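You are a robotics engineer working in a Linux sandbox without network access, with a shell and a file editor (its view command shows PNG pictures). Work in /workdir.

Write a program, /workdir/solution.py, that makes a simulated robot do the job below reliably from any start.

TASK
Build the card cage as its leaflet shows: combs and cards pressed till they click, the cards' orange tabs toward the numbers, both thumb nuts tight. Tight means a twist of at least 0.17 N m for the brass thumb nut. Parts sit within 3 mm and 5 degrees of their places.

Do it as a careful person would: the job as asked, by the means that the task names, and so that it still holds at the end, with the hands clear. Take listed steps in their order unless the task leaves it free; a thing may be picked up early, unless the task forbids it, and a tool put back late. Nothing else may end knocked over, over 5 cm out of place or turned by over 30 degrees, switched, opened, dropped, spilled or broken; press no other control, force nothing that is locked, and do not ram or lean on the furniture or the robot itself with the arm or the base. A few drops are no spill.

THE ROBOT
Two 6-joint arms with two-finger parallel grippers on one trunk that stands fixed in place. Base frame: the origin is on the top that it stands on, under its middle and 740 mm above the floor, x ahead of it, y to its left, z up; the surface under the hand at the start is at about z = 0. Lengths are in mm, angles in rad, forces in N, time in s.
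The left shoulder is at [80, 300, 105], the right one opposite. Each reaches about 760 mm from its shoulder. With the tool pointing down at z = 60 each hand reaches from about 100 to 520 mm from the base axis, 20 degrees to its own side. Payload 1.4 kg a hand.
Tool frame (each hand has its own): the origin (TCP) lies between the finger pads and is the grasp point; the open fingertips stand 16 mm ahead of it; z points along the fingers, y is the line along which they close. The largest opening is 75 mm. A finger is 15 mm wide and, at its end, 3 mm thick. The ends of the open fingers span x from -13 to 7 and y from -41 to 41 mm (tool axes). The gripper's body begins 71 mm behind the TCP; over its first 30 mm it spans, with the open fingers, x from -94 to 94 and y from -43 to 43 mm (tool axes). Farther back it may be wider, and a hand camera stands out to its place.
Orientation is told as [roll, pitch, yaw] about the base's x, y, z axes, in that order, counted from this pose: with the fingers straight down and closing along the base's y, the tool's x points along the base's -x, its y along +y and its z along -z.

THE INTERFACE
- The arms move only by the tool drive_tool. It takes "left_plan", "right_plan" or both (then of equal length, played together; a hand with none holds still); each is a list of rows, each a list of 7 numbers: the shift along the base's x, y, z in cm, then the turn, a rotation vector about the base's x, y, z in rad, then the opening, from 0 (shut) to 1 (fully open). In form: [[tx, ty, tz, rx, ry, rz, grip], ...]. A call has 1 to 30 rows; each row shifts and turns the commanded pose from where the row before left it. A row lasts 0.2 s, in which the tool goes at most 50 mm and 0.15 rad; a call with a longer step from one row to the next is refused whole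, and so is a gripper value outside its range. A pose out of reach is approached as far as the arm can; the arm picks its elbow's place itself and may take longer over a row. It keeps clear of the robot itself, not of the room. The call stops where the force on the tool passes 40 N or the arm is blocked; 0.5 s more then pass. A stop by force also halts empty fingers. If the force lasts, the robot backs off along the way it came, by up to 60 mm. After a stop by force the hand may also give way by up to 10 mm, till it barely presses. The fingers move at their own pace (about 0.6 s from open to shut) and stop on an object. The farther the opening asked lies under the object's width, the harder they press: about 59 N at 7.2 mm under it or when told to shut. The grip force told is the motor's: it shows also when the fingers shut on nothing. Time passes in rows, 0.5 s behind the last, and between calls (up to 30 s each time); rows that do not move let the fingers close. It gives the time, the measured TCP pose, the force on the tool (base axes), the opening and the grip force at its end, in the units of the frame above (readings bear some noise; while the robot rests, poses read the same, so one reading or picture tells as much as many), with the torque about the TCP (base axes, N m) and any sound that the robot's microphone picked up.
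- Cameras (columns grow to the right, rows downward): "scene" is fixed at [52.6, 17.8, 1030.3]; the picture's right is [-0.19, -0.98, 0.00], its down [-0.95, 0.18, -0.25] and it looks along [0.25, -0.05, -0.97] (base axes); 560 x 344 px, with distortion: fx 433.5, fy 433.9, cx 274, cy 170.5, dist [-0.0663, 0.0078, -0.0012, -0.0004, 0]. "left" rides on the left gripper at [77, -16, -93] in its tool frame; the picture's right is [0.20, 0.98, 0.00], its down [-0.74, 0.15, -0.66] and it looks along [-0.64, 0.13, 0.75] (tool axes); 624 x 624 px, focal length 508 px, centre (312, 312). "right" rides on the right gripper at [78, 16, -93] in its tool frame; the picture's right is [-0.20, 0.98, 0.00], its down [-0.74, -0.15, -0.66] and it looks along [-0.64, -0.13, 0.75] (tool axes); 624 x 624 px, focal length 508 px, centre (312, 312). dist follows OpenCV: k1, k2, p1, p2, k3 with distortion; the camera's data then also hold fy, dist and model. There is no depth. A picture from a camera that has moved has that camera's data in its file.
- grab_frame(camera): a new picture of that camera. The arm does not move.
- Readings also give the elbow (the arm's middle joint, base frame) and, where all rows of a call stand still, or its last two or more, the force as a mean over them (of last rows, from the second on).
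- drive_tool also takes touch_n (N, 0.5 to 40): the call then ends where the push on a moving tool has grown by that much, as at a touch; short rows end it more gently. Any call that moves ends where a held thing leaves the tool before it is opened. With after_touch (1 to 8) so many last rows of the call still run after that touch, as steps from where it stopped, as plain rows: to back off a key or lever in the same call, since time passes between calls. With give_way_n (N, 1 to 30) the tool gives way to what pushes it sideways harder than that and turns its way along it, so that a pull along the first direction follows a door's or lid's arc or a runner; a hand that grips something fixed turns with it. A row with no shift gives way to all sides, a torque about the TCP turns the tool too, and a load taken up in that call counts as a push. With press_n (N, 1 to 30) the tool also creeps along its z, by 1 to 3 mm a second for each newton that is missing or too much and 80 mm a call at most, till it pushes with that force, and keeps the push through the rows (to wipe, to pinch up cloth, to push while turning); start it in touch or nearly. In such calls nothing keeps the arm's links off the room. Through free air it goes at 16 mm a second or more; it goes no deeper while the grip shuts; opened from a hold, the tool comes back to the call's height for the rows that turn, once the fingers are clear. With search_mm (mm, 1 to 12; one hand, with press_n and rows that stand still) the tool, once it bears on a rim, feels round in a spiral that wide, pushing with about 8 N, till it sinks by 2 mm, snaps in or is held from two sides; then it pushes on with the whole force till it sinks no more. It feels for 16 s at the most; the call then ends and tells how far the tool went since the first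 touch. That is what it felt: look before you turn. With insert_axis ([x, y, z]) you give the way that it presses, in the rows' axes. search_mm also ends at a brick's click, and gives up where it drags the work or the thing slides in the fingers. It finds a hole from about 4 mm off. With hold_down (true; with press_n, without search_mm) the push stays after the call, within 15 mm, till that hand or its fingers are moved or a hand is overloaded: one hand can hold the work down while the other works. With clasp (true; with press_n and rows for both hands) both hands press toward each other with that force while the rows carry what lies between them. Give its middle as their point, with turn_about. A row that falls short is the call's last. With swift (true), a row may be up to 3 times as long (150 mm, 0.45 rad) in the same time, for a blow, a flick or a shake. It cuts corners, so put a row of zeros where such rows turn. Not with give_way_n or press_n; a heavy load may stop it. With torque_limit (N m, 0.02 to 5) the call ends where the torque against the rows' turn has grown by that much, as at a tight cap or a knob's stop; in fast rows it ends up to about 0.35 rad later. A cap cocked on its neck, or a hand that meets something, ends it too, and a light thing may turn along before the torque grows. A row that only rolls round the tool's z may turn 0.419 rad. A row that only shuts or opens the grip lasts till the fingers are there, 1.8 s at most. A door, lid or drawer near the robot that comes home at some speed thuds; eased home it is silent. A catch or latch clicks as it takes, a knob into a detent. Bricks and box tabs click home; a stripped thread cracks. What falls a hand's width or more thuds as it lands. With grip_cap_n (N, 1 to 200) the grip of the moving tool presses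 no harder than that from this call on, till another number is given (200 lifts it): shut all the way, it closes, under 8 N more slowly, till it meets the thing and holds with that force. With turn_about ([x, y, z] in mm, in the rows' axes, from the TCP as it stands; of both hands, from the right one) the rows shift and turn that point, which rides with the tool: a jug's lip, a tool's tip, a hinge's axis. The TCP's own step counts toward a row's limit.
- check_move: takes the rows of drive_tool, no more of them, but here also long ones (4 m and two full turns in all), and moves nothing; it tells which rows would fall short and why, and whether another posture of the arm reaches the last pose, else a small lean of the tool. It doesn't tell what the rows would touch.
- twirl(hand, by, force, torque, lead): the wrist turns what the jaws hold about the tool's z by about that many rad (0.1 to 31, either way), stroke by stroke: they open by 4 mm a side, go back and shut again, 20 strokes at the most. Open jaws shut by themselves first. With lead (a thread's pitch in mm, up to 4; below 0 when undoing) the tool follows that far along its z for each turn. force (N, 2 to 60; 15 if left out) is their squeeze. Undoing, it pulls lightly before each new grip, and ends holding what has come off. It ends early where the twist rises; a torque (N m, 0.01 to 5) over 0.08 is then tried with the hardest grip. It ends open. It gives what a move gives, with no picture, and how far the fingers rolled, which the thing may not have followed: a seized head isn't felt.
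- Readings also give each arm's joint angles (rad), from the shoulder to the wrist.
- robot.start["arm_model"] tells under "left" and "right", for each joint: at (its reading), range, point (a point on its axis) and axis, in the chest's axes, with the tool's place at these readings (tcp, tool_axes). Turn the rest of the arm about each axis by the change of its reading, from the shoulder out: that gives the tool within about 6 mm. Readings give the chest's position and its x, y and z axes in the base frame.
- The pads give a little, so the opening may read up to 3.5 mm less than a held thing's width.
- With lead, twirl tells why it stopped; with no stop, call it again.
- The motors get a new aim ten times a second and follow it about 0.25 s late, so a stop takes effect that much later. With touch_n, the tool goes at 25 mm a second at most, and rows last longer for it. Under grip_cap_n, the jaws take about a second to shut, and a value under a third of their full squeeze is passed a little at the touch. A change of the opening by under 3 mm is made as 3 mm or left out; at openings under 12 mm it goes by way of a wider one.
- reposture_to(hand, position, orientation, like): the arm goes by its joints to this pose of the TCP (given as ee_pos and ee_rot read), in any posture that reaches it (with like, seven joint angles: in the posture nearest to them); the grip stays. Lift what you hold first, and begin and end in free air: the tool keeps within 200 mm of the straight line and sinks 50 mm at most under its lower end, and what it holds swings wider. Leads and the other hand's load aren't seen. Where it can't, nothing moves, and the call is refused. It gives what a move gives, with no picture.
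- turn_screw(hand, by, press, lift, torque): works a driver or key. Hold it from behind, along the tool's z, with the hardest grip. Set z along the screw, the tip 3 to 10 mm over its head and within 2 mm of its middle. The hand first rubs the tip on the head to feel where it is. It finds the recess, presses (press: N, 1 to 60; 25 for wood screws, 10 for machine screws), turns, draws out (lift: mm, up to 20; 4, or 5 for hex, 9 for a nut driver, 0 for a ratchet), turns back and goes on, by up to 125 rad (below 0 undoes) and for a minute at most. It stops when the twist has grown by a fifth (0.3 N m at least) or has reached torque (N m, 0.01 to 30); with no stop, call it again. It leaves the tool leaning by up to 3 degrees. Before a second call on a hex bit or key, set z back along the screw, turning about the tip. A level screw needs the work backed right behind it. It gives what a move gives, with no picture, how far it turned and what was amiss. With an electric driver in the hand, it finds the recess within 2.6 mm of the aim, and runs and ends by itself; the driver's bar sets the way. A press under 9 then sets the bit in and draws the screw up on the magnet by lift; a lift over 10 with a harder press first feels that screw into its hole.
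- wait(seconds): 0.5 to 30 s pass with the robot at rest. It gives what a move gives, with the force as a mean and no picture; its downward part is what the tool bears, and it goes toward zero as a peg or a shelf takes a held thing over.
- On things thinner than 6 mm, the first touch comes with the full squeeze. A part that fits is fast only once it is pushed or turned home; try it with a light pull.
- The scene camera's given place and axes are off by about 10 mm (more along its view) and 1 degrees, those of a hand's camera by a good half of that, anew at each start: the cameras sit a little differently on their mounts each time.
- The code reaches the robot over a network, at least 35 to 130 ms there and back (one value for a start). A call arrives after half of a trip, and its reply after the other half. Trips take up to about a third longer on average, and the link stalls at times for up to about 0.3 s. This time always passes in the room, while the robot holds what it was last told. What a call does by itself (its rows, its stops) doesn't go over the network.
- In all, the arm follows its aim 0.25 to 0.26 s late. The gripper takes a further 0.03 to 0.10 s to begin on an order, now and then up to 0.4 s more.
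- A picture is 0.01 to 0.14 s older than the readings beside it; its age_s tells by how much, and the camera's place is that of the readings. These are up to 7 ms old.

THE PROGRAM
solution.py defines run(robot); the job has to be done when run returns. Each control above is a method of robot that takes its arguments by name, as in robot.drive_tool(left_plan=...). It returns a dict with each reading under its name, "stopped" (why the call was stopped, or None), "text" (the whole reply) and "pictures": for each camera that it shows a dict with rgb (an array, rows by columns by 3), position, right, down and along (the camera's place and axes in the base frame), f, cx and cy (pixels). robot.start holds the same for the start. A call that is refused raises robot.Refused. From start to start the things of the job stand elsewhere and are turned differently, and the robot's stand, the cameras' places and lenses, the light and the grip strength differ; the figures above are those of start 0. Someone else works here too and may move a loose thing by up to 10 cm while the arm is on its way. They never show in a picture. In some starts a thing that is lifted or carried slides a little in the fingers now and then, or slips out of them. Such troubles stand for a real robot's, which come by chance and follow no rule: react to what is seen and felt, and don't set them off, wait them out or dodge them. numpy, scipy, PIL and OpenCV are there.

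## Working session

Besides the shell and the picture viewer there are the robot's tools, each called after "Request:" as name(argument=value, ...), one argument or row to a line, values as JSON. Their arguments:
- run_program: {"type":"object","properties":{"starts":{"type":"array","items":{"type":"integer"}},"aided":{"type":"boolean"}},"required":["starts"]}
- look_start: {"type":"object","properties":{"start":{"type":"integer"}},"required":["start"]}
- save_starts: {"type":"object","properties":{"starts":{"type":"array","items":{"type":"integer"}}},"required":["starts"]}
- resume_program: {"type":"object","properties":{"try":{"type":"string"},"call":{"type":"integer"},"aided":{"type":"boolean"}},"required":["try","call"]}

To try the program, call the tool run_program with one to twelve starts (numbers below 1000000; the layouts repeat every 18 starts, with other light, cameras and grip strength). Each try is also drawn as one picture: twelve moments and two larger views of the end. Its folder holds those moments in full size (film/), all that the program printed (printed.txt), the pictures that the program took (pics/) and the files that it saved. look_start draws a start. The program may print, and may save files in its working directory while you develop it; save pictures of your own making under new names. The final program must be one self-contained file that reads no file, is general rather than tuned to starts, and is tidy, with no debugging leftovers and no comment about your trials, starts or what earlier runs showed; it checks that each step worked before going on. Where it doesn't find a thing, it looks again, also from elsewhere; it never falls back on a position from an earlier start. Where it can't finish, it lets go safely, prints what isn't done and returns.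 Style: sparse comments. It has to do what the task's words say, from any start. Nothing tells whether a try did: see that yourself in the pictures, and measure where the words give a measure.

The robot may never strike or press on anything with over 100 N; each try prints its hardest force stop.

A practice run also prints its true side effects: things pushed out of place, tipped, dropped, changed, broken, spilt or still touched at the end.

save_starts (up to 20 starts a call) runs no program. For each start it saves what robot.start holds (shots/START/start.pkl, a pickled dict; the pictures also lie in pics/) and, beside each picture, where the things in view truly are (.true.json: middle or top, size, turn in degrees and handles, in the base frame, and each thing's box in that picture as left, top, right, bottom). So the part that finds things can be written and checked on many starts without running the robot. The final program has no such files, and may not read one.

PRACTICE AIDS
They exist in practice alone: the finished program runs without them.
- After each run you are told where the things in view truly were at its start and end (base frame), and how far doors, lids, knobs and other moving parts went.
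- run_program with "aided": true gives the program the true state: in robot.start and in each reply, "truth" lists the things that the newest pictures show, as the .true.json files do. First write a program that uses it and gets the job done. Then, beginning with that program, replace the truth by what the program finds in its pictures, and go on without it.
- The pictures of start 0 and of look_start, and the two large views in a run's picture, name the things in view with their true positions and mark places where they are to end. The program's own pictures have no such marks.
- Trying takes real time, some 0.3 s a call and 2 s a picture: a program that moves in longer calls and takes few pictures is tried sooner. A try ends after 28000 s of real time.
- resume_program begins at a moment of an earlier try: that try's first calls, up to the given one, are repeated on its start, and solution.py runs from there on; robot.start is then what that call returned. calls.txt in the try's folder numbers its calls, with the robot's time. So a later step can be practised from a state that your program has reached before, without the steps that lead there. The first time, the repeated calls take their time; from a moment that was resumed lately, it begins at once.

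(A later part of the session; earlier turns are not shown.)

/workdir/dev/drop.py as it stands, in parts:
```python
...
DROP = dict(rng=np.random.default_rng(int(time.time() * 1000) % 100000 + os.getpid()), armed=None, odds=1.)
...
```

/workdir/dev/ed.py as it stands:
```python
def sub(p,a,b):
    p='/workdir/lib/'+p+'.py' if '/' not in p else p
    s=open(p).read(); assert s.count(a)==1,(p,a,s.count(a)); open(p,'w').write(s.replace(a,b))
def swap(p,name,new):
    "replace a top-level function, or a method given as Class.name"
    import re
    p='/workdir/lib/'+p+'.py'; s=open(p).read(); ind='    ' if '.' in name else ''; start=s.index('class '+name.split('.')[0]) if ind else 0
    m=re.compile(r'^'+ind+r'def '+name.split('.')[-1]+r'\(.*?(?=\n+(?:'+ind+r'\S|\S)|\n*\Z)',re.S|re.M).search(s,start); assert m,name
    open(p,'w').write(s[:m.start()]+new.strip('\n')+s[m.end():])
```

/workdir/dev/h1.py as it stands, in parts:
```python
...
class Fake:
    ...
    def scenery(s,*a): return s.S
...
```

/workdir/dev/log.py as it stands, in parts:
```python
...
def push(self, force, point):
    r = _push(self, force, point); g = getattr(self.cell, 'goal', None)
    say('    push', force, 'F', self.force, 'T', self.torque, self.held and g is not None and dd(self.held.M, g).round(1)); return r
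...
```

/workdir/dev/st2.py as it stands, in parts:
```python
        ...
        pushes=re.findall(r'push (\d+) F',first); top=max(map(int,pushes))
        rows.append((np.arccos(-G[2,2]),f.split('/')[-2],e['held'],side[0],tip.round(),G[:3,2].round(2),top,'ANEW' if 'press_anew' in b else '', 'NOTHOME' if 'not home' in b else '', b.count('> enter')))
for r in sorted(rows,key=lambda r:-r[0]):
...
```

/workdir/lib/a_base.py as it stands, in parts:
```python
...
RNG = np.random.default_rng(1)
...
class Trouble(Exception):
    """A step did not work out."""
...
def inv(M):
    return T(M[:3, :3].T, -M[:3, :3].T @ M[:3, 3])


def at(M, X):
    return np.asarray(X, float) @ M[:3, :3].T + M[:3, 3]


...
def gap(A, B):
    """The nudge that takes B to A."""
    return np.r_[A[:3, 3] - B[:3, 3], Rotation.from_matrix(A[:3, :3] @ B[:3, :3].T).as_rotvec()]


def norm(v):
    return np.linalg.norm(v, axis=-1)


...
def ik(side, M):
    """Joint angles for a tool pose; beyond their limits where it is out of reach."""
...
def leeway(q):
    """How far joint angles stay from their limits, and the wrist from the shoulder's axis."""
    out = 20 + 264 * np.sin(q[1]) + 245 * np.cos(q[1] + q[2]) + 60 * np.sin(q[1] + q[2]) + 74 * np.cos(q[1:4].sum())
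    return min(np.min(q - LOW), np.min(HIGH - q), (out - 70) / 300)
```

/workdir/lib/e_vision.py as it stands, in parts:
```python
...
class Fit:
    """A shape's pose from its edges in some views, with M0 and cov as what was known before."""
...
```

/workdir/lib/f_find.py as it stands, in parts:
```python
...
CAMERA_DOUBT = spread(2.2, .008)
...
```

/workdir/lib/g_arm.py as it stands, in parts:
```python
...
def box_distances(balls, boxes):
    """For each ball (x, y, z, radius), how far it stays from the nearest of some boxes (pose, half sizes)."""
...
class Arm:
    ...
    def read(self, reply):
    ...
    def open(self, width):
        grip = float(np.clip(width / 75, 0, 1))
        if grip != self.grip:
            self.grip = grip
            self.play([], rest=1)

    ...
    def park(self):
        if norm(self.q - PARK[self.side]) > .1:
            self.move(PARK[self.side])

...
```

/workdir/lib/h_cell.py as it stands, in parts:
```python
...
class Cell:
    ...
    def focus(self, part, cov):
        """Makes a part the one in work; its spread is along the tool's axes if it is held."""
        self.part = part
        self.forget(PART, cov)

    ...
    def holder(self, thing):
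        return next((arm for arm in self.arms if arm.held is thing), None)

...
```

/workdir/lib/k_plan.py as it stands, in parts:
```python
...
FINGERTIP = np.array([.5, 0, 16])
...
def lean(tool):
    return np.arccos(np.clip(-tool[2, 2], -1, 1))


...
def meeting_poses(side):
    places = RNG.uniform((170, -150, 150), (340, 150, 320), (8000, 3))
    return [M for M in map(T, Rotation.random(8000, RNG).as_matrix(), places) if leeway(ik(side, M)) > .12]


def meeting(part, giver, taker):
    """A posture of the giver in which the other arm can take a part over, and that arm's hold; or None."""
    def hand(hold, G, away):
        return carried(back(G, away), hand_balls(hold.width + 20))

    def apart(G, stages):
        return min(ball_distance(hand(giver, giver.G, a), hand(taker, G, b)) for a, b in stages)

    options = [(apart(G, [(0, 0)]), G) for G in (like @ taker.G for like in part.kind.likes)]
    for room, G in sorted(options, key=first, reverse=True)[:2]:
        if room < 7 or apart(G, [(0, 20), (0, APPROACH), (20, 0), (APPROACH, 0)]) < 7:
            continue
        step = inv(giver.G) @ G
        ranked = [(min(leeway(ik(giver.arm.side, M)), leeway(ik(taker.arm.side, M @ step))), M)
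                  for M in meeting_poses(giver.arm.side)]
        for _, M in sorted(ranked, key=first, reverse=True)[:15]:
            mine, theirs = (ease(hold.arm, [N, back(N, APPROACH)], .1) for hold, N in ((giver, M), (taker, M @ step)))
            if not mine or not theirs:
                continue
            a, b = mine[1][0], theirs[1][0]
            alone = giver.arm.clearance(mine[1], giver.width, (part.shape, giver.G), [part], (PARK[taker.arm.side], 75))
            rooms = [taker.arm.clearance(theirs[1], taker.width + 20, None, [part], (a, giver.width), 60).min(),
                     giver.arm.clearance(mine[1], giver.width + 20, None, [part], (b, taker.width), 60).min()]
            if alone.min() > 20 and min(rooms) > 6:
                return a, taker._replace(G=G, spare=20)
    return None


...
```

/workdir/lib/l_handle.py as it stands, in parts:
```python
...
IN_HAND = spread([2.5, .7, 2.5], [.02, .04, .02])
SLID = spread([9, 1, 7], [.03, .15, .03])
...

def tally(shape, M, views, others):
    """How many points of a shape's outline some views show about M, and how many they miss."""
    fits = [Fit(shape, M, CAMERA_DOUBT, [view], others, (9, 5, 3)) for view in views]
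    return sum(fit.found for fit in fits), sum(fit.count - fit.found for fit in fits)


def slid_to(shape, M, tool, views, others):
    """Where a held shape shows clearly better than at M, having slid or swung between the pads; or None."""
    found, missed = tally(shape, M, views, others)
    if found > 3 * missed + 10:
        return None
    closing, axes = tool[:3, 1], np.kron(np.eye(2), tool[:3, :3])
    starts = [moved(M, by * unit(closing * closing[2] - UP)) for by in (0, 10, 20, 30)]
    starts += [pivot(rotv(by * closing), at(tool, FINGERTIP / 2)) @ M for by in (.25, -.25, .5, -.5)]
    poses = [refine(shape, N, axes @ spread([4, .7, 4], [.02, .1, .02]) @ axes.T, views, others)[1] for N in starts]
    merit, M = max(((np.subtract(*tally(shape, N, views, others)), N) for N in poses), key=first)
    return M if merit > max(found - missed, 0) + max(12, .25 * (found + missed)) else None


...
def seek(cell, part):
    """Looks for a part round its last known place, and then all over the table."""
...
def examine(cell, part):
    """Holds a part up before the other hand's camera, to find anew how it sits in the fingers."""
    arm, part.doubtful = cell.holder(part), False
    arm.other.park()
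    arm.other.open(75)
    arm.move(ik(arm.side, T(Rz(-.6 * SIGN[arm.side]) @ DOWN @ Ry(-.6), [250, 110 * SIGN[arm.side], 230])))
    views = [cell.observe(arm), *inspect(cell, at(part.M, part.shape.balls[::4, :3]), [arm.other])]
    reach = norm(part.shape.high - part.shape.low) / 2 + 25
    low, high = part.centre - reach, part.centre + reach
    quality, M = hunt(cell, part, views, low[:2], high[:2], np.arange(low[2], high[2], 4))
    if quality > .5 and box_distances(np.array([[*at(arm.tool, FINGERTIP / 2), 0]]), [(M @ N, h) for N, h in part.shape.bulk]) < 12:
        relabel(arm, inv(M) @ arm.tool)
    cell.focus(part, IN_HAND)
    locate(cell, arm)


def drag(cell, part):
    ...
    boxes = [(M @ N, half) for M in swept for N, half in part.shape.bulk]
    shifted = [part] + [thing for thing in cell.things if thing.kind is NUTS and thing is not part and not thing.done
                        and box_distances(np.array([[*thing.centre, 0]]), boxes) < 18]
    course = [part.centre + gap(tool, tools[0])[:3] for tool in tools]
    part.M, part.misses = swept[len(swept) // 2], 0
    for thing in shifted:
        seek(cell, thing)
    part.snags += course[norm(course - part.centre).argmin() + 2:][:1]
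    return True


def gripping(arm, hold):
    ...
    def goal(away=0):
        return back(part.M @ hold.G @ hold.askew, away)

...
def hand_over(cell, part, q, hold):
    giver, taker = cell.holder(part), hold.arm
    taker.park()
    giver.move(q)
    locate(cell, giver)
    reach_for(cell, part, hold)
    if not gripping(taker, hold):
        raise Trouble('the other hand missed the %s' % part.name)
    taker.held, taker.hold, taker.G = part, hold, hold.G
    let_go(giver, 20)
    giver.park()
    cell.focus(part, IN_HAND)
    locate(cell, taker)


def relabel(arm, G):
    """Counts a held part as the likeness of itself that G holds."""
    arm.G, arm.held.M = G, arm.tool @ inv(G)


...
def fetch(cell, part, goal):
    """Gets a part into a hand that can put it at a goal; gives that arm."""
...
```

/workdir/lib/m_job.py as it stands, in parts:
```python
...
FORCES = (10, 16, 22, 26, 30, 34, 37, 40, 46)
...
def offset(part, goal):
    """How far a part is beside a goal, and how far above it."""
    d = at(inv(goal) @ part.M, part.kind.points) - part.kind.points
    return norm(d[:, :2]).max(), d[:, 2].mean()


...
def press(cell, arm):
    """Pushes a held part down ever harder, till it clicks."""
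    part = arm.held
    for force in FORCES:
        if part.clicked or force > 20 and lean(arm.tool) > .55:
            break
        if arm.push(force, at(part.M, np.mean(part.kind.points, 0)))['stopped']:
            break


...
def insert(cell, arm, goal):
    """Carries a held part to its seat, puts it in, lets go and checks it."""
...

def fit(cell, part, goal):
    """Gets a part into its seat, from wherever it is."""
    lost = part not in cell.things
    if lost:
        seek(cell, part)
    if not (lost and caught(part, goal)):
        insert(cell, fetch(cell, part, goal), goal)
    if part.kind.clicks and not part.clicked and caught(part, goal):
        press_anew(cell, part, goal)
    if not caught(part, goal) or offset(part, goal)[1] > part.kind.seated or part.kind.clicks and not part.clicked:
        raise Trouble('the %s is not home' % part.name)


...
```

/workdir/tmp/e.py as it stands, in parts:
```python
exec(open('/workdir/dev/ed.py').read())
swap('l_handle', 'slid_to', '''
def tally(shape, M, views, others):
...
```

```bash
cd /workdir; cat > tmp/e1.py <<'EOF'
exec(open('/workdir/dev/ed.py').read())
sub('l_handle', """        return True
    cell.focus(part, SLID)
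    return any(""", """        return True
    cell.focus(part, IN_HAND)
    return any(""")
swap('l_handle', 'tally', '''def tally(shape, M, views, others):
    """How many points of a shape's outline some views show about M, and how many they miss."""
    fits = [Fit(shape, M, CAMERA_DOUBT, [view], others, (9, 5, 3)) for view in views]
    return sum(fit.found for fit in fits), sum(fit.count - fit.found for fit in fits)


def better(shape, M, rivals, views, others):
    """The one of some rival poses in which a shape shows clearly better than at M; or None."""
    found, missed = tally(shape, M, views, others)
    merit, M = max(((np.subtract(*tally(shape, N, views, others)), N) for N in rivals), key=first)
    return M if merit > max(found - missed, 0) + max(12, .25 * (found + missed)) else None
''')
sub('l_handle', """    merit, M = max(((np.subtract(*tally(shape, N, views, others)), N) for N in poses), key=first)
    return M if merit > max(found - missed, 0) + max(12, .25 * (found + missed)) else None
""", """    return better(shape, M, poses, views, others)
""")
sub('l_handle', """    if quality > .5 and box_distances(np.array([[*at(arm.tool, FINGERTIP / 2), 0]]), [(M @ N, h) for N, h in part.shape.bulk]) < 12:
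        relabel(arm, inv(M) @ arm.tool)
""", """    pads = np.array([[*at(arm.tool, FINGERTIP / 2), 0]])
    if quality > .5 and box_distances(pads, [(M @ N, half) for N, half in part.shape.bulk]) < 12:
        if better(part.shape, part.M, [M], views, cell.scenery(part)) is not None:
            relabel(arm, inv(M) @ arm.tool)
""")
sub('l_handle', """    giver, taker = cell.holder(part), hold.arm
    taker.park()
""", """    giver, taker = cell.holder(part), hold.arm
    part.misses += 1
    taker.park()
""")
sub('l_handle', """    taker.held, taker.hold, taker.G = part, hold, hold.G
""", """    taker.held, taker.hold, taker.G, part.misses = part, hold, hold.G, 0
""")
sub('k_plan', """        ranked = [(min(leeway(ik(giver.arm.side, M)), leeway(ik(taker.arm.side, M @ step))), M)
                  for M in meeting_poses(giver.arm.side)]
        for _, M in sorted(ranked, key=first, reverse=True)[:15]:
""", """        ranked = [(min(slack, theirs) - .15 * (M @ step @ taker.arm.mount)[2, 2] + .3 * part.misses * RNG.random(), M)
                  for slack, M in meeting_poses(giver.arm.side) if (theirs := leeway(ik(taker.arm.side, M @ step))) > .1]
        for _, M in sorted(ranked, key=first, reverse=True)[:20]:
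""")
sub('k_plan', """    return [M for M in map(T, Rotation.random(8000, RNG).as_matrix(), places) if leeway(ik(side, M)) > .12]
""", """    poses = map(T, Rotation.random(8000, RNG).as_matrix(), places)
    return [(slack, M) for M in poses if (slack := leeway(ik(side, M))) > .12]
""")
swap('m_job', 'press_anew', '')
swap('m_job', 'fit', '''def fit(cell, part, goal):
    """Gets a part into its seat, from wherever it is."""
    if part not in cell.things:
        seek(cell, part)
        if seated(part, goal):
            return
    insert(cell, fetch(cell, part, goal), goal)
    if not seated(part, goal):
        raise Trouble('the %s is not home yet' % part.name)
''')
swap('m_job', 'caught', '''def seated(part, goal):
    """Whether a part is home in its seat; counts it as the likeness nearest to it."""
    part.M = min((part.M @ like for like in part.kind.likes), key=lambda M: norm(gap(M, goal)[3:]))
    beside, above = offset(part, goal)
    upright = part.M[:3, 2] @ goal[:3, 2] > np.cos(.1)
    return beside < 3 and above < part.kind.seated and upright and part.clicked >= part.kind.clicks
''')
sub('m_job', """    \"\"\"Pushes a held part down ever harder, till it clicks.\"\"\"
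    part = arm.held
    for force in FORCES:
        if part.clicked or force > 20 and lean(arm.tool) > .55:
            break
        if arm.push(force, at(part.M, np.mean(part.kind.points, 0)))['stopped']:
            break
""", """    \"\"\"Pushes a held part down ever harder, till it clicks; a slanting grip would cock it, so that only starts it.\"\"\"
    part = arm.held
    for force in FORCES[:1] if lean(arm.tool) > .55 else FORCES:
        if part.clicked or arm.push(force, at(part.M, np.mean(part.kind.points, 0)))['stopped']:
            break
""")
EOF
python3 tmp/e1.py; grep -n "press_anew\|caught(" lib/*.py dev/*.py; cat dev/log.py; cat dev/drop.py; cat dev/nt.py; cat dev/st2.py
```

```text
dev/log.py:100:for _n in ('fit', 'take', 'hand_over', 'set_down', 'insert', 'enter', 'press', 'seek', 'recover', 'tighten', 'reach_for', 'lose', 'press_anew', 'drag', 'examine'): traced(_n)
dev/st2.py:12:        rows.append((np.arccos(-G[2,2]),f.split('/')[-2],e['held'],side[0],tip.round(),G[:3,2].round(2),top,'ANEW' if 'press_anew' in b else '', 'NOTHOME' if 'not home' in b else '', b.count('> enter')))


DEBUG = False
import os, pickle, time, traceback, glob, sys
LOG = []
T0 = time.time()
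_call, _look = Arm.call, Arm.look
_print, _out = print, open('dev.txt', 'w')
def say(*a, **k): _print(*a, **k, file=_out, flush=True)
def print(*a, **k): say('PRINT', *a, **k); _print(*a, **k)
def call(self, control, **kw):
    r = _call(self, control, **kw)
    c = self.cell
    c.truth = r.get('truth') or getattr(c, 'truth', None)
    c.n = getattr(c, 'n', 0) + 1
    c.t = r['time']
    extra = [l for l in r['text'].split('\n') if l and 'joints allow' not in l and not l.startswith(('left_', 'right_', 'time', 'chest', 'stops so far'))]
    if extra or r['stopped']: say('   [%d] %s %s' % (c.n, self.side, control), [e[:150] for e in extra] or r['stopped'], self.force)
    return r
def look(self):
    got = {}
    robot = self.cell.robot
    class R:
        def __getattr__(s, k): return getattr(robot, k)
        def grab_frame(s, **kw):
            got['r'] = robot.grab_frame(**kw); return got['r']
    self.cell.robot = R()
    snap_log()
    before = self.reading
    try: v = _look(self)
    finally: self.cell.robot = robot
    if os.environ.get('X') or DEBUG: say('    look gap', self.side, dd(self.reading, before), [k for k in got['r'] if k not in ('pictures', 'truth')][:30] if len(LOG) < 1 else '')
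    c = self.cell
    c.n = getattr(c, 'n', 0) + 1
    c.truth = got['r'].get('truth') or getattr(c, 'truth', None)
    if got['r'].get('heard'): say('   heard in look', got['r']['heard'])
    pic = dict(v.picture); pic['rgb'] = None
    LOG.append(dict(side=self.side, pic=pic, view=v, cell=c, n=c.n, q=self.q.copy(), width=self.width, truth=got['r'].get('truth'), held=self.held and self.held.name))
    v.index = len(LOG) - 1
    return v
def name_of(shape):
    for k, s in list(CARD.items()) + list(globals().items()):
        if s is shape and k not in ('shape', 's'): return k
    return 'CAGE'
def snap_log():
    if LOG and 'view' in LOG[-1]:
        e = LOG[-1]; v, c = e.pop('view'), e.pop('cell')
        e.update(C=v.C, white=np.array(v.white), covers=[(name_of(s), M) for s, M in v.covers], things=[(name_of(t.shape), t.M.copy(), t is c.part) for t in c.things], combs=(len(c.cage.shape.bulk) - len(CAGE.bulk)) if c.cage else 0)
_play = Arm.play
def play(self, *a, **k):
    snap_log(); return _play(self, *a, **k)
Arm.call, Arm.look, Arm.play = call, look, play
def save_log():
    snap_log(); pickle.dump(LOG, open('log.pkl', 'wb')); say('real time %.0f cpu %.0f' % (time.time() - T0, time.process_time()))
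np.set_printoptions(precision=2, suppress=True, linewidth=200)
def dd(A, B): return gap(A, B) * [1, 1, 1, 57.3, 57.3, 57.3]
WORD = {'red card': 'power', 'black card': 'processor', 'green card': 'memory', 'blue card': 'video', 'yellow card': 'sound', 'white card': 'port', 'nut': 'brass'}
def tru(cell, *words):
    for t in getattr(cell, 'truth', None) or []:
        if any(WORD.get(w, w) in t['name'] for w in words) and (not cell.part or norm(cell.part.centre - t['centre']) < 150): say('      truth', t['name'], t['centre'], t['yaw'], t['tilt'])
_sight = Cell.sight
def sight(self, view, thing, *a, **k):
    M = thing.M; fit = _sight(self, view, thing, *a, **k)
    if thing is not self.cage or not self.part:
        g = getattr(self, 'goal', None); near = g is not None and thing is self.part and norm(g[:2, 3] - thing.M[:2, 3]) < 25
        say('  pic %d [%d] %s %s' % (view.index, self.n, view.arm.side, thing.name), fit and '%d/%d %s' % (fit.found, fit.count, dd(fit.M, M).round(1)),
            'cage' if getattr(view, 'anchor', None) is not None else '', 'err %s' % dd(thing.M, g).round(1) if near else '')
    return fit
Cell.sight = sight
_refine = refine
def refine(shape, M, *a, **k):
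    share, N = _refine(shape, M, *a, **k); say('    refine', name_of(shape), at(N, shape.middle).round(), 'tilt %.0f share %.2f' % (np.degrees(np.arccos(N[2, 2])), share)); return share, N
_hunt = hunt
def hunt(cell, part, views, low, high, *a):
    t = time.process_time(); q, M0 = _hunt(cell, part, views, low, high, *a); M = T() if M0 is None else M0
    tr = {tuple(x['centre']): x['tilt'] for e in LOG[-len(views):] for x in e['truth'] or [] if WORD.get(part.name, part.name) in x['name'] and not any(norm(o.centre - x['centre']) < 22 for o in cell.things if o.name == part.name)}
    say('  HUNT', part.name, 'views', views[0].index, views[-1].index, 'patch', *low.round(), *high.round(), '-> %.2f' % q, at(M, part.shape.middle).round(), 'tilt %.0f' % np.degrees(np.arccos(M[2, 2])), 'truth', tr, 'cpu %.0f' % (time.process_time() - t))
    return q, M0
_wtd = way_to_drag
def way_to_drag(cell, part):
    t = time.process_time(); w = _wtd(cell, part); say('  DRAG', part.name, part.centre.round(), w and (w[0].side, at(w[1][0], FINGERTIP).round(), w[1][0][:3, 2].round(1), [gap(M, w[1][0])[:2].round().astype(int).tolist() for M in w[1][::-4][::-1]]), 'cpu %.0f' % (time.process_time() - t)); return w
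_push = Arm.push
def push(self, force, point):
    r = _push(self, force, point); g = getattr(self.cell, 'goal', None)
    say('    push', force, 'F', self.force, 'T', self.torque, self.held and g is not None and dd(self.held.M, g).round(1)); return r
Arm.push = push
def desc(h): return '%s %.1f G%s z%s sp%d%s' % (h.arm.side[0], h.cost, h.G[:3, 3].round().astype(int), h.G[:3, 2].round(1), h.spare, ' skew %.2f' % h.askew[2, 1] if h.askew[2, 1] else '')
def traced(name):
    f = globals()[name]
    def g(cell, *a, **k):
        say('>', name, '[%d] t=%.0f real=%.0f' % (getattr(cell, 'n', 0), getattr(cell, 't', 0), time.time() - T0), *[desc(x) if isinstance(x, Hold) else '%s %s' % (x.name, x.M is not None and x.centre.round()) if isinstance(x, Thing) else x.side if isinstance(x, Arm) else '' for x in a])
        if name in ('fit', 'tighten'): cell.goal = a[1]
        try: r = f(cell, *a, **k)
        except Trouble as e: say('<', name, 'TROUBLE', e); raise
        finally:
            if name in ('take', 'insert', 'hand_over', 'enter', 'set_down', 'tighten', 'reach_for') and cell.part:
                say('<', name, 'widths', [x.width for x in cell.arms], cell.part.centre.round(1)); tru(cell, cell.part.name)
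        return r
    globals()[name] = g
for _n in ('fit', 'take', 'hand_over', 'set_down', 'insert', 'enter', 'press', 'seek', 'recover', 'tighten', 'reach_for', 'lose', 'press_anew', 'drag', 'examine'): traced(_n)
_stroke = stroke
def stroke(arm, nut, holds, hard):
    r = _stroke(arm, nut, holds, hard)
    if hard or r: say('  stroke', hard, r, dd(arm.tool, nut.M @ holds[0].G), [t['yaw'] for t in arm.cell.truth or [] if 'brass' in t['name']])
    return r
def named():
    d = {k: v for k, v in globals().items() if isinstance(v, (Shape, Kind, type))}; d.update({'CARD ' + k: v for k, v in CARD.items()}); return d
def checkpoint(cell, parts, k):
    ids = {id(v): n for n, v in named().items()}; ids[id(cell.robot)] = 'robot'
    class P(pickle.Pickler):
        def persistent_id(s, o): return ids.get(id(o))
    P(open('ck_%s.pkl' % k, 'wb')).dump((cell, parts)); say('CHECKPOINT', k, 'call', cell.n, 'time', cell.t); save_log()
def restore(robot, path):
    d = named(); d['robot'] = robot; run_, name = path.split('/')
    class U(pickle.Unpickler):
        def persistent_load(s, n): return d[n]
    return U(open(glob.glob('/workdir/runs/%s*/ck_%s.pkl' % (run_, name))[0], 'rb')).load()
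RESUME = None; Shape.sheen = 0.
_run, _Cell, _explore, _do_step = run, Cell, explore, do_step
def explore(cell):
    parts = _explore(cell); checkpoint(cell, parts, -1); return parts
def do_step(cell, parts, k):
    if k < sum(p.done for p in parts): return
    _do_step(cell, parts, k); checkpoint(cell, parts, k)
def run(robot):
    global explore
    if RESUME:
        c, parts = restore(robot, RESUME)
        def init(cell, robot):
            cell.__dict__.update(c.__dict__)
            for arm in cell.arms: arm.cell = cell
            for thing in cell.things + parts:
                for k, v in vars(Thing('', NUT)).items(): vars(thing).setdefault(k, v)
        Cell.__init__ = init
        def explore(cell): return parts
    try: _run(robot)
    except Exception: say(traceback.format_exc()); _print(traceback.format_exc()[-600:])
    finally: save_log()
# drops each part once on its way (practice only)
DROP = dict(rng=np.random.default_rng(int(time.time() * 1000) % 100000 + os.getpid()), armed=None, odds=1.)
_take, _move = take, Arm.move
def take(cell, part, hold):
    _take(cell, part, hold)
    if not getattr(part, 'dropped', 0) and DROP['rng'].random() < DROP['odds']: DROP['armed'] = part
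    part.dropped = 1
def dropping_play(self, qs, rest=0, free=False, **options):
    part = DROP['armed']
    if not (free and part and self.held is part): return play(self, qs, rest, free, **options)
    DROP['armed'] = None
    k = DROP['rng'].integers(1, len(qs) + 1)
    poses = [self.reading] + [fk(self.side, q) for q in qs[:k + 2]]
    rows = [[*(d[:3] / 10), *d[3:], 0. if i < k - 1 else min(1, (self.width + 14) / 75)] for i, d in enumerate(map(gap, poses[1:], poses))]
    for i in range(0, len(rows), 30): self.call('drive_tool', **{self.side + '_plan': np.array(rows[i:i + 30], float).tolist()})
    part.M = self.pose(qs[k - 1]) @ inv(self.G); M = part.M
    self.glide(moved(self.tool, 25 * UP)) if ease(self, [moved(self.tool, 25 * UP)]) else None
    self.shut(); part.M = M
    say('DROPPED', part.name, 'row', k, 'of', len(qs), part.centre.round())
    raise Trouble('dropped')
Arm.play = dropping_play
def tighten(cell, nut, goal): pass
_persist = persist
def build(cell, parts):
    for k, (name, shape, kind, seat) in list(enumerate(STEPS))[sum(part.done for part in parts):]:
        if kind in (COMBS, CARD_KIND):
            DROP['odds'], odds = 0, DROP['odds']
            with contextlib.suppress(Trouble): persist(cell, lambda: rescue_nuts(cell), 3)
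            DROP['odds'] = odds
            for p in parts: p.dropped = 0
        goals = [cell.cage.M @ step[3] for step in STEPS[k:] if step[0] == name]
        part = choose(cell, [part for part in parts if part.name == name and not part.done], goals)
        try: persist(cell, lambda: fit(cell, part, goals[0]), 5)
        except Trouble as e:
            say('FAILED', name, e); _print('FAILED', name, e); part.done = True
            if kind is COMBS or cell.holder(part): return
            continue
        part.M, part.done, cell.part = goals[0], True, None
        if kind is COMBS:
            cell.things.remove(part)
            cell.cage.shape = cell.cage.shape.joined(shape, seat)
        checkpoint(cell, parts, k)
def tighten(cell, nut, goal): pass
import re,sys,glob,pickle,numpy as np
rows=[]
for f in sorted(sum([glob.glob(f'/workdir/runs/{a}*/dev.txt') for a in sys.argv[1:]],[])):
    L=pickle.load(open(f.replace('dev.txt','log.pkl'),'rb')); t=open(f).read(); 
    for m in re.finditer(r'^> insert.*?^< insert(.*?)$(.*?)(?=^> fit|^> take|^> seek|\Z)',t,re.S|re.M):
        b=m[0]
        if 'card' not in b or '> press' not in b: continue
        pre=b[:b.index('> press')]; side=re.search(r'> insert.*(left|right)',b)[1]
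        i=int(re.findall(r'pic (\d+) \[\d+\] '+side,pre)[-1]); e=L[i]; tool=e['covers'][2][1]; M=[M for n,M,w in e['things'] if w][0]; G=np.linalg.inv(M)@tool
        tip=G[:3,3]+10*G[:3,2]; first=b[b.index('> press'):b.index('< insert')]
        pushes=re.findall(r'push (\d+) F',first); top=max(map(int,pushes))
        rows.append((np.arccos(-G[2,2]),f.split('/')[-2],e['held'],side[0],tip.round(),G[:3,2].round(2),top,'ANEW' if 'press_anew' in b else '', 'NOTHOME' if 'not home' in b else '', b.count('> enter')))
for r in sorted(rows,key=lambda r:-r[0]):
    if r[0]>.3 or r[7] or abs(r[4][0])>8 or r[-1]>1: print('%.2f'%r[0],*r[1:])
print(len(rows), np.bincount([r[6] for r in rows]).nonzero()[0], np.bincount([r[6] for r in rows])[np.bincount([r[6] for r in rows]).nonzero()[0]])
```

```bash
cd /workdir; sed -i "s/'lose', 'press_anew', 'drag'/'lose', 'drag'/" dev/log.py
python3 - <<'EOF'
s=open('/workdir/dev/drop.py').read()
s=s[:s.index('_persist = persist')]
s+='''_rescue = rescue_nuts
def rescue_nuts(cell):
    DROP['odds'], odds = 0, DROP['odds']
    try: _rescue(cell)
    finally:
        DROP['odds'] = odds
        for p in cell.things: p.dropped = 0
'''
open('/workdir/dev/drop.py','w').write(s)
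EOF
LIMIT=2400 ./mk dev/log.py dev/nt.py && python3 -c "import solution"
```

```text
(no output)
```

Request:
run_program(
  starts=[47,54,55,57,58,60,68,65],
  aided=true,
)

```text
start 47: the program ran to its end; ended at 1178 s after 771 calls; force stops 0; side effects: none; picture: runs/043_start47/film.png
truly, at the start (base frame, mm): spacer pillar middle [303.0, -420.0, 38.0], turned -90.0 degrees; spacer pillar middle [303.0, -475.0, 38.0], turned -90.0 degrees; locking bar middle [235.0, -244.0, 10.0], turned -63.0 degrees; guide comb middle [501.0, -186.0, 6.0], turned 91.0 degrees; guide comb middle [162.0, -511.0, 6.0], turned 36.0 degrees; power card middle [418.0, -541.0, 37.0], turned -90.0 degrees; processor card middle [418.0, -71.0, 37.0], turned -90.0 degrees; memory card middle [418.0, 19.0, 37.0], turned -90.0 degrees; memory card middle [418.0, -451.0, 37.0], turned -90.0 degrees; video card middle [288.0, -61.0, 37.0], turned -90.0 degrees; sound card middle [418.0, -26.0, 37.0], turned -90.0 degrees; port card middle [418.0, -496.0, 37.0], turned -90.0 degrees; brass thumb nut middle [302.0, -540.0, 7.0], turned -19.0 degrees; brass thumb nut middle [347.0, -322.0, 7.0], turned -134.0 degrees; steel thumb nut middle [374.0, 324.0, 76.0], turned -90.0 degrees; cooling fan middle [374.0, 380.0, 62.0], turned -90.0 degrees
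truly, at the end (base frame, mm): spacer pillar middle [418.0, -136.0, 46.0], turned -49.0 degrees; spacer pillar middle [418.0, -384.0, 46.0], turned -65.0 degrees; locking bar middle [418.0, -260.0, 85.0], turned 90.0 degrees; guide comb middle [459.0, -260.0, 30.0], turned -90.0 degrees; guide comb middle [377.0, -260.0, 30.0], turned -90.0 degrees; power card middle [418.0, -177.0, 49.0], turned -90.0 degrees; processor card middle [418.0, -205.0, 49.0], turned -90.0 degrees; memory card middle [418.0, -233.0, 49.0], turned -90.0 degrees; memory card middle [418.0, -261.0, 49.0], turned -90.0 degrees; video card middle [418.0, -289.0, 49.0], turned -90.0 degrees; sound card middle [418.0, -317.0, 49.0], turned -90.0 degrees; port card middle [418.0, -345.0, 49.0], turned -90.0 degrees; brass thumb nut middle [418.0, -384.0, 100.0], turned 72.0 degrees; brass thumb nut middle [418.0, -136.0, 100.0], turned -164.0 degrees; steel thumb nut middle [374.0, 324.0, 76.0], turned -90.0 degrees; cooling fan middle [374.0, 380.0, 62.0], turned -90.0 degrees

start 54: the program ran to its end; ended at 1084 s after 761 calls; force stops 0; side effects: none; picture: runs/043_start54/film.png
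truly, at the start (base frame, mm): spacer pillar middle [303.0, -270.0, 38.0], turned -90.0 degrees; spacer pillar middle [303.0, -325.0, 38.0], turned -90.0 degrees; locking bar middle [217.0, -104.0, 13.0], turned -90.0 degrees; guide comb middle [302.0, -95.0, 18.0], turned -85.0 degrees; guide comb middle [262.0, -112.0, 18.0], turned -90.0 degrees; power card middle [418.0, -391.0, 37.0], turned -90.0 degrees; processor card middle [418.0, 79.0, 37.0], turned -90.0 degrees; memory card middle [418.0, 169.0, 37.0], turned -90.0 degrees; memory card middle [418.0, -301.0, 37.0], turned -90.0 degrees; video card middle [288.0, 89.0, 37.0], turned -90.0 degrees; sound card middle [418.0, 124.0, 37.0], turned -90.0 degrees; port card middle [418.0, -346.0, 37.0], turned -90.0 degrees; brass thumb nut middle [240.0, -363.0, 7.0], turned 34.0 degrees; brass thumb nut middle [137.0, -63.0, 7.0], turned 86.0 degrees; scrap tray middle [398.0, 315.0, 11.0], turned -90.0 degrees; open console middle [388.0, 530.0, 42.0], turned -90.0 degrees
truly, at the end (base frame, mm): spacer pillar middle [418.0, -234.0, 46.0], turned -90.0 degrees; spacer pillar middle [419.0, 14.0, 46.0], turned -75.0 degrees; locking bar middle [418.0, -110.0, 84.0], turned -90.0 degrees; guide comb middle [377.0, -110.0, 30.0], turned -90.0 degrees; guide comb middle [459.0, -110.0, 30.0], turned -90.0 degrees; power card middle [418.0, -27.0, 49.0], turned -90.0 degrees; processor card middle [418.0, -54.0, 49.0], turned -90.0 degrees; memory card middle [418.0, -83.0, 49.0], turned -90.0 degrees; memory card middle [418.0, -111.0, 49.0], turned -90.0 degrees; video card middle [418.0, -139.0, 49.0], turned -90.0 degrees; sound card middle [418.0, -167.0, 49.0], turned -90.0 degrees; port card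 middle [418.0, -195.0, 49.0], turned -90.0 degrees; brass thumb nut middle [418.0, -234.0, 100.0], turned 62.0 degrees; brass thumb nut middle [418.0, 14.0, 100.0], turned 118.0 degrees; scrap tray middle [398.0, 315.0, 11.0], turned -90.0 degrees; leaflet middle [583.0, -101.0, 133.0], turned -93.0 degrees
trying again: the green card is not home yet
trying again: the yellow card is not home yet

start 55: the program ran to its end; ended at 1350 s after 909 calls; force stops 0; side effects: none; picture: runs/043_start55/film.png
truly, at the start (base frame, mm): spacer pillar middle [303.0, -220.0, 38.0], turned -90.0 degrees; spacer pillar middle [303.0, -275.0, 38.0], turned -90.0 degrees; locking bar middle [188.0, -48.0, 8.0], turned -90.0 degrees; guide comb middle [322.0, -83.0, 6.0], turned 81.0 degrees; guide comb middle [241.0, -15.0, 18.0], turned -92.0 degrees; power card middle [418.0, -341.0, 37.0], turned -90.0 degrees; memory card middle [418.0, 219.0, 37.0], turned -90.0 degrees; memory card middle [418.0, -251.0, 37.0], turned -90.0 degrees; video card middle [288.0, 139.0, 37.0], turned -90.0 degrees; sound card middle [418.0, 174.0, 37.0], turned -90.0 degrees; port card middle [418.0, -296.0, 37.0], turned -90.0 degrees; brass thumb nut middle [294.0, -333.0, 7.0], turned 126.0 degrees; brass thumb nut middle [204.0, -340.0, 7.0], turned 138.0 degrees; scrap tray middle [398.0, 365.0, 11.0], turned -90.0 degrees; leaflet middle [619.0, -167.0, 133.0], turned -91.0 degrees; open console middle [388.0, 580.0, 42.0], turned -90.0 degrees
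truly, at the end (base frame, mm): spacer pillar middle [418.0, -184.0, 46.0], turned -52.0 degrees; locking bar middle [418.0, -60.0, 84.0], turned -90.0 degrees; guide comb middle [377.0, -60.0, 30.0], turned 90.0 degrees; guide comb middle [459.0, -60.0, 30.0], turned -90.0 degrees; memory card middle [418.0, -61.0, 49.0], turned -90.0 degrees; video card middle [418.0, -89.0, 49.0], turned -90.0 degrees; sound card middle [418.0, -117.0, 49.0], turned -90.0 degrees; port card middle [418.0, -145.0, 49.0], turned -90.0 degrees; brass thumb nut middle [418.0, -184.0, 100.0], turned -101.0 degrees; scrap tray middle [398.0, 365.0, 11.0], turned -90.0 degrees; open console middle [388.0, 580.0, 42.0], turned -90.0 degrees; leaflet middle [619.0, -167.0, 133.0], turned -91.0 degrees; leaflet middle [627.0, 580.0, 133.0], turned -90.0 degrees
trying again: the yellow card is not home yet
trying again: the bar is not where it was
trying again: stopped on the way: stopped in row 13 (right hand): the held thing left the tool; the commanded pose is now the measured one

start 57: the program ran to its end; ended at 1317 s after 813 calls; force stops 0; side effects: none; picture: runs/043_start57/film.png
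truly, at the start (base frame, mm): spacer pillar middle [203.0, -220.0, 38.0], turned -90.0 degrees; spacer pillar middle [203.0, -275.0, 38.0], turned -90.0 degrees; locking bar middle [96.0, -16.0, 12.0], turned -79.0 degrees; guide comb middle [395.0, 163.0, 6.0], turned 93.0 degrees; guide comb middle [155.0, -57.0, 18.0], turned -90.0 degrees; power card middle [318.0, -341.0, 37.0], turned -90.0 degrees; processor card middle [318.0, 129.0, 37.0], turned -90.0 degrees; memory card middle [318.0, 219.0, 37.0], turned -90.0 degrees; memory card middle [318.0, -251.0, 37.0], turned -90.0 degrees; video card middle [188.0, 139.0, 37.0], turned -90.0 degrees; sound card middle [318.0, 174.0, 37.0], turned -90.0 degrees; port card middle [318.0, -296.0, 37.0], turned -90.0 degrees; brass thumb nut middle [411.0, -350.0, 7.0], turned -140.0 degrees; scrap tray middle [298.0, 365.0, 11.0], turned -90.0 degrees; steel thumb nut middle [274.0, 524.0, 76.0], turned -90.0 degrees; leaflet middle [527.0, -60.0, 133.0], turned -90.0 degrees
truly, at the end (base frame, mm): spacer pillar middle [318.0, -184.0, 46.0], turned -165.0 degrees; spacer pillar middle [318.0, 64.0, 46.0], turned -45.0 degrees; locking bar middle [319.0, -60.0, 85.0], turned -90.0 degrees; guide comb middle [359.0, -60.0, 30.0], turned 90.0 degrees; guide comb middle [277.0, -60.0, 30.0], turned -90.0 degrees; power card middle [318.0, 23.0, 49.0], turned -90.0 degrees; processor card middle [318.0, -5.0, 49.0], turned -90.0 degrees; memory card middle [318.0, -33.0, 49.0], turned -90.0 degrees; memory card middle [318.0, -61.0, 49.0], turned -90.0 degrees; video card middle [318.0, -88.0, 49.0], turned -90.0 degrees; sound card middle [318.0, -117.0, 50.0], turned -90.0 degrees; port card middle [318.0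, -145.0, 49.0], turned -90.0 degrees; brass thumb nut middle [318.0, -184.0, 100.0], turned -93.0 degrees; brass thumb nut middle [318.0, 64.0, 100.0], turned 132.0 degrees; scrap tray middle [298.0, 365.0, 11.0], turned -90.0 degrees; steel thumb nut middle [274.0, 524.0, 76.0], turned -90.0 degrees
trying again: the arm comes too close to the robot
trying again: the arm comes too close to the robot
trying again: the bar is not where it was
trying again: no hand gets at the nut
trying again: no hand gets at the nut
trying again: no hand gets at the nut
trying again: no hand gets at the nut
trying again: no hand gets at the nut
trying again: no hand gets at the nut

start 58: the program ran to its end; ended at 1003 s after 715 calls; force stops 0; side effects: none; picture: runs/043_start58/film.png
truly, at the start (base frame, mm): spacer pillar middle [303.0, -220.0, 38.0], turned -90.0 degrees; spacer pillar middle [303.0, -275.0, 38.0], turned -90.0 degrees; locking bar middle [214.0, -50.0, 13.0], turned -90.0 degrees; guide comb middle [167.0, -191.0, 6.0], turned -88.0 degrees; guide comb middle [253.0, -100.0, 18.0], turned -91.0 degrees; power card middle [418.0, -341.0, 37.0], turned -90.0 degrees; processor card middle [418.0, 129.0, 37.0], turned -90.0 degrees; memory card middle [418.0, 219.0, 37.0], turned -90.0 degrees; memory card middle [418.0, -251.0, 37.0], turned -90.0 degrees; video card middle [288.0, 139.0, 37.0], turned -90.0 degrees; sound card middle [418.0, 174.0, 37.0], turned -90.0 degrees; port card middle [418.0, -296.0, 37.0], turned -90.0 degrees; brass thumb nut middle [300.0, -20.0, 7.0], turned 102.0 degrees; brass thumb nut middle [78.0, -80.0, 7.0], turned -83.0 degrees; scrap tray middle [398.0, 365.0, 11.0], turned -90.0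 degrees; steel thumb nut middle [374.0, 524.0, 76.0], turned -90.0 degrees
truly, at the end (base frame, mm): spacer pillar middle [418.0, 64.0, 46.0], turned -43.0 degrees; spacer pillar middle [419.0, -184.0, 46.0], turned -102.0 degrees; locking bar middle [418.0, -60.0, 84.0], turned -90.0 degrees; guide comb middle [377.0, -60.0, 30.0], turned -90.0 degrees; guide comb middle [459.0, -60.0, 30.0], turned -90.0 degrees; power card middle [418.0, 23.0, 49.0], turned -90.0 degrees; processor card middle [418.0, -5.0, 49.0], turned -90.0 degrees; memory card middle [418.0, -32.0, 49.0], turned -90.0 degrees; memory card middle [418.0, -61.0, 49.0], turned -90.0 degrees; video card middle [418.0, -89.0, 49.0], turned -90.0 degrees; sound card middle [418.0, -117.0, 49.0], turned -90.0 degrees; port card middle [418.0, -145.0, 49.0], turned -90.0 degrees; brass thumb nut middle [418.0, 64.0, 100.0], turned 100.0 degrees; brass thumb nut middle [418.0, -184.0, 100.0], turned -175.0 degrees; scrap tray middle [398.0, 365.0, 11.0], turned -90.0 degrees; steel thumb nut middle [374.0, 524.0, 76.0], turned -90.0 degrees
trying again: the yellow card is not home yet

start 60: the program ran to its end; ended at 1451 s after 878 calls; force stops 0; side effects: none; picture: runs/043_start60/film.png
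truly, at the start (base frame, mm): spacer pillar middle [303.0, -220.0, 38.0], turned -90.0 degrees; spacer pillar middle [303.0, -275.0, 38.0], turned -90.0 degrees; locking bar middle [204.0, -69.0, 13.0], turned -86.0 degrees; guide comb middle [306.0, -59.0, 18.0], turned -92.0 degrees; guide comb middle [250.0, -151.0, 18.0], turned -90.0 degrees; power card middle [418.0, -341.0, 37.0], turned -90.0 degrees; processor card middle [418.0, 129.0, 37.0], turned -90.0 degrees; memory card middle [418.0, 219.0, 37.0], turned -90.0 degrees; memory card middle [418.0, -251.0, 37.0], turned -90.0 degrees; video card middle [288.0, 139.0, 37.0], turned -90.0 degrees; sound card middle [418.0, 174.0, 37.0], turned -90.0 degrees; port card middle [418.0, -296.0, 37.0], turned -90.0 degrees; brass thumb nut middle [320.0, 86.0, 7.0], turned -90.0 degrees; brass thumb nut middle [153.0, -205.0, 7.0], turned 100.0 degrees; scrap tray middle [398.0, 365.0, 11.0], turned -90.0 degrees; steel thumb nut middle [374.0, 524.0, 76.0], turned -90.0 degrees
truly, at the end (base frame, mm): spacer pillar middle [418.0, 64.0, 46.0], turned 143.0 degrees; spacer pillar middle [418.0, -184.0, 46.0], turned -89.0 degrees; locking bar middle [418.0, -60.0, 84.0], turned -90.0 degrees; guide comb middle [377.0, -60.0, 30.0], turned -90.0 degrees; guide comb middle [459.0, -60.0, 30.0], turned -90.0 degrees; power card middle [418.0, 23.0, 49.0], turned -90.0 degrees; processor card middle [418.0, -5.0, 49.0], turned -90.0 degrees; memory card middle [418.0, -32.0, 49.0], turned -90.0 degrees; memory card middle [418.0, -61.0, 49.0], turned -90.0 degrees; video card middle [418.0, -89.0, 49.0], turned -90.0 degrees; sound card middle [418.0, -117.0, 49.0], turned -90.0 degrees; port card middle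 [418.0, -145.0, 49.0], turned -90.0 degrees; brass thumb nut middle [321.0, 86.0, 7.0], turned -89.0 degrees; brass thumb nut middle [163.0, -192.0, 7.0], turned 100.0 degrees; scrap tray middle [398.0, 365.0, 11.0], turned -90.0 degrees; cooling fan middle [374.0, 580.0, 62.0], turned -90.0 degrees
trying again: the yellow card is not home yet
trying again: stopped on the way: stopped in row 7 (left hand): the held thing left the tool; the commanded pose is now the measured one
trying again: the fingers met something
trying again: the pillar is not where it was
trying again: the arm comes too close to the robot
trying again: the arm comes too close to the robot
trying again: the arm comes too close to the robot
trying again: the arm comes too close to the robot
trying again: the nut is not where it was
score, M) for score, M in Plan(views, low, high, cell.scenery(part)).poses(shape, levels, 10)
                                          ~~~~~~~~~~~~~~~~~~~~~~~~~~~~~~~~~~~~~~~~~~~~~~~~^^^^^^^^^^^^^^^^^^^
  File "solution.py", line 719, in poses
    n, volume = 24000, np.float64([self.layer(main, z) for z in levels]).ravel() + 1e-3
                                   ~~~~~~~~~~^^^^^^^^^
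  File "solution.py", line 645, in layer
    self.layers[code, z] = (total / weight).astype(np.float32)
                           ^^^^^^^^^^^^^^^^^^^^^^^
AttributeError: 'float' object has no attribute 'astype'

start 68: the program ran to its end; ended at 1298 s after 791 calls; force stops 0; side effects: none; picture: runs/043_start68/film.png
truly, at the start (base frame, mm): spacer pillar middle [303.0, -420.0, 38.0], turned -90.0 degrees; spacer pillar middle [303.0, -475.0, 38.0], turned -90.0 degrees; locking bar middle [176.0, -267.0, 9.0], turned -109.0 degrees; guide comb middle [311.0, -238.0, 18.0], turned -82.0 degrees; guide comb middle [138.0, -497.0, 6.0], turned 145.0 degrees; power card middle [418.0, -541.0, 37.0], turned -90.0 degrees; processor card middle [418.0, -71.0, 37.0], turned -90.0 degrees; memory card middle [418.0, 19.0, 37.0], turned -90.0 degrees; memory card middle [418.0, -451.0, 37.0], turned -90.0 degrees; video card middle [288.0, -61.0, 37.0], turned -90.0 degrees; sound card middle [418.0, -26.0, 37.0], turned -90.0 degrees; port card middle [418.0, -496.0, 37.0], turned -90.0 degrees; brass thumb nut middle [503.0, -273.0, 7.0], turned -92.0 degrees; brass thumb nut middle [493.0, -330.0, 7.0], turned -81.0 degrees; steel thumb nut middle [374.0, 324.0, 76.0], turned -90.0 degrees; cooling fan middle [374.0, 380.0, 62.0], turned -90.0 degrees
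truly, at the end (base frame, mm): spacer pillar middle [418.0, -136.0, 46.0], turned -45.0 degrees; spacer pillar middle [417.0, -384.0, 46.0], turned -61.0 degrees; locking bar middle [418.0, -260.0, 85.0], turned -90.0 degrees; guide comb middle [377.0, -260.0, 30.0], turned -90.0 degrees; guide comb middle [459.0, -260.0, 30.0], turned -90.0 degrees; power card middle [418.0, -177.0, 49.0], turned -90.0 degrees; processor card middle [418.0, -205.0, 49.0], turned -90.0 degrees; memory card middle [418.0, -233.0, 49.0], turned -90.0 degrees; memory card middle [418.0, -261.0, 49.0], turned -90.0 degrees; video card middle [418.0, -289.0, 49.0], turned -90.0 degrees; sound card middle [418.0, -317.0, 49.0], turned -90.0 degrees; port card middle [418.0, -345.0, 49.0], turned -90.0 degrees; brass thumb nut middle [418.0, -136.0, 100.0], turned -2.0 degrees; brass thumb nut middle [418.0, -384.0, 100.0], turned -30.0 degrees; steel thumb nut middle [374.0, 324.0, 76.0], turned -90.0 degrees; cooling fan middle [374.0, 380.0, 62.0], turned -90.0 degrees
trying again: the arm comes too close to the robot

start 65: the program ran to its end; ended at 1282 s after 781 calls; force stops 0; side effects: none; picture: runs/043_start65/film.png
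truly, at the start (base frame, mm): spacer pillar middle [303.0, -420.0, 38.0], turned -90.0 degrees; spacer pillar middle [303.0, -475.0, 38.0], turned -90.0 degrees; locking bar middle [235.0, -244.0, 10.0], turned -63.0 degrees; guide comb middle [501.0, -186.0, 6.0], turned 91.0 degrees; guide comb middle [162.0, -511.0, 6.0], turned 36.0 degrees; power card middle [418.0, -541.0, 37.0], turned -90.0 degrees; processor card middle [418.0, -71.0, 37.0], turned -90.0 degrees; memory card middle [418.0, 19.0, 37.0], turned -90.0 degrees; memory card middle [418.0, -451.0, 37.0], turned -90.0 degrees; video card middle [288.0, -61.0, 37.0], turned -90.0 degrees; sound card middle [418.0, -26.0, 37.0], turned -90.0 degrees; port card middle [418.0, -496.0, 37.0], turned -90.0 degrees; brass thumb nut middle [302.0, -540.0, 7.0], turned -19.0 degrees; brass thumb nut middle [347.0, -322.0, 7.0], turned -134.0 degrees; steel thumb nut middle [374.0, 324.0, 76.0], turned -90.0 degrees; cooling fan middle [374.0, 380.0, 62.0], turned -90.0 degrees
truly, at the end (base frame, mm): spacer pillar middle [418.0, -136.0, 46.0], turned -46.0 degrees; spacer pillar middle [418.0, -384.0, 46.0], turned -60.0 degrees; locking bar middle [418.0, -260.0, 85.0], turned 90.0 degrees; guide comb middle [459.0, -260.0, 30.0], turned 90.0 degrees; guide comb middle [377.0, -260.0, 30.0], turned 90.0 degrees; power card middle [418.0, -177.0, 49.0], turned -90.0 degrees; processor card middle [418.0, -205.0, 49.0], turned -90.0 degrees; memory card middle [418.0, -261.0, 49.0], turned -90.0 degrees; memory card middle [418.0, -233.0, 49.0], turned -90.0 degrees; video card middle [418.0, -289.0, 49.0], turned -90.0 degrees; sound card middle [418.0, -317.0, 50.0], turned -90.0 degrees; port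 card middle [418.0, -345.0, 49.0], turned -90.0 degrees; brass thumb nut middle [418.0, -384.0, 100.0], turned 70.0 degrees; brass thumb nut middle [418.0, -136.0, 100.0], turned -164.0 degrees; cooling fan middle [374.0, 380.0, 62.0], turned -90.0 degrees; heat sink middle [374.0, 380.0, 47.0], turned -90.0 degrees
trying again: the arm comes too close to the robot
```

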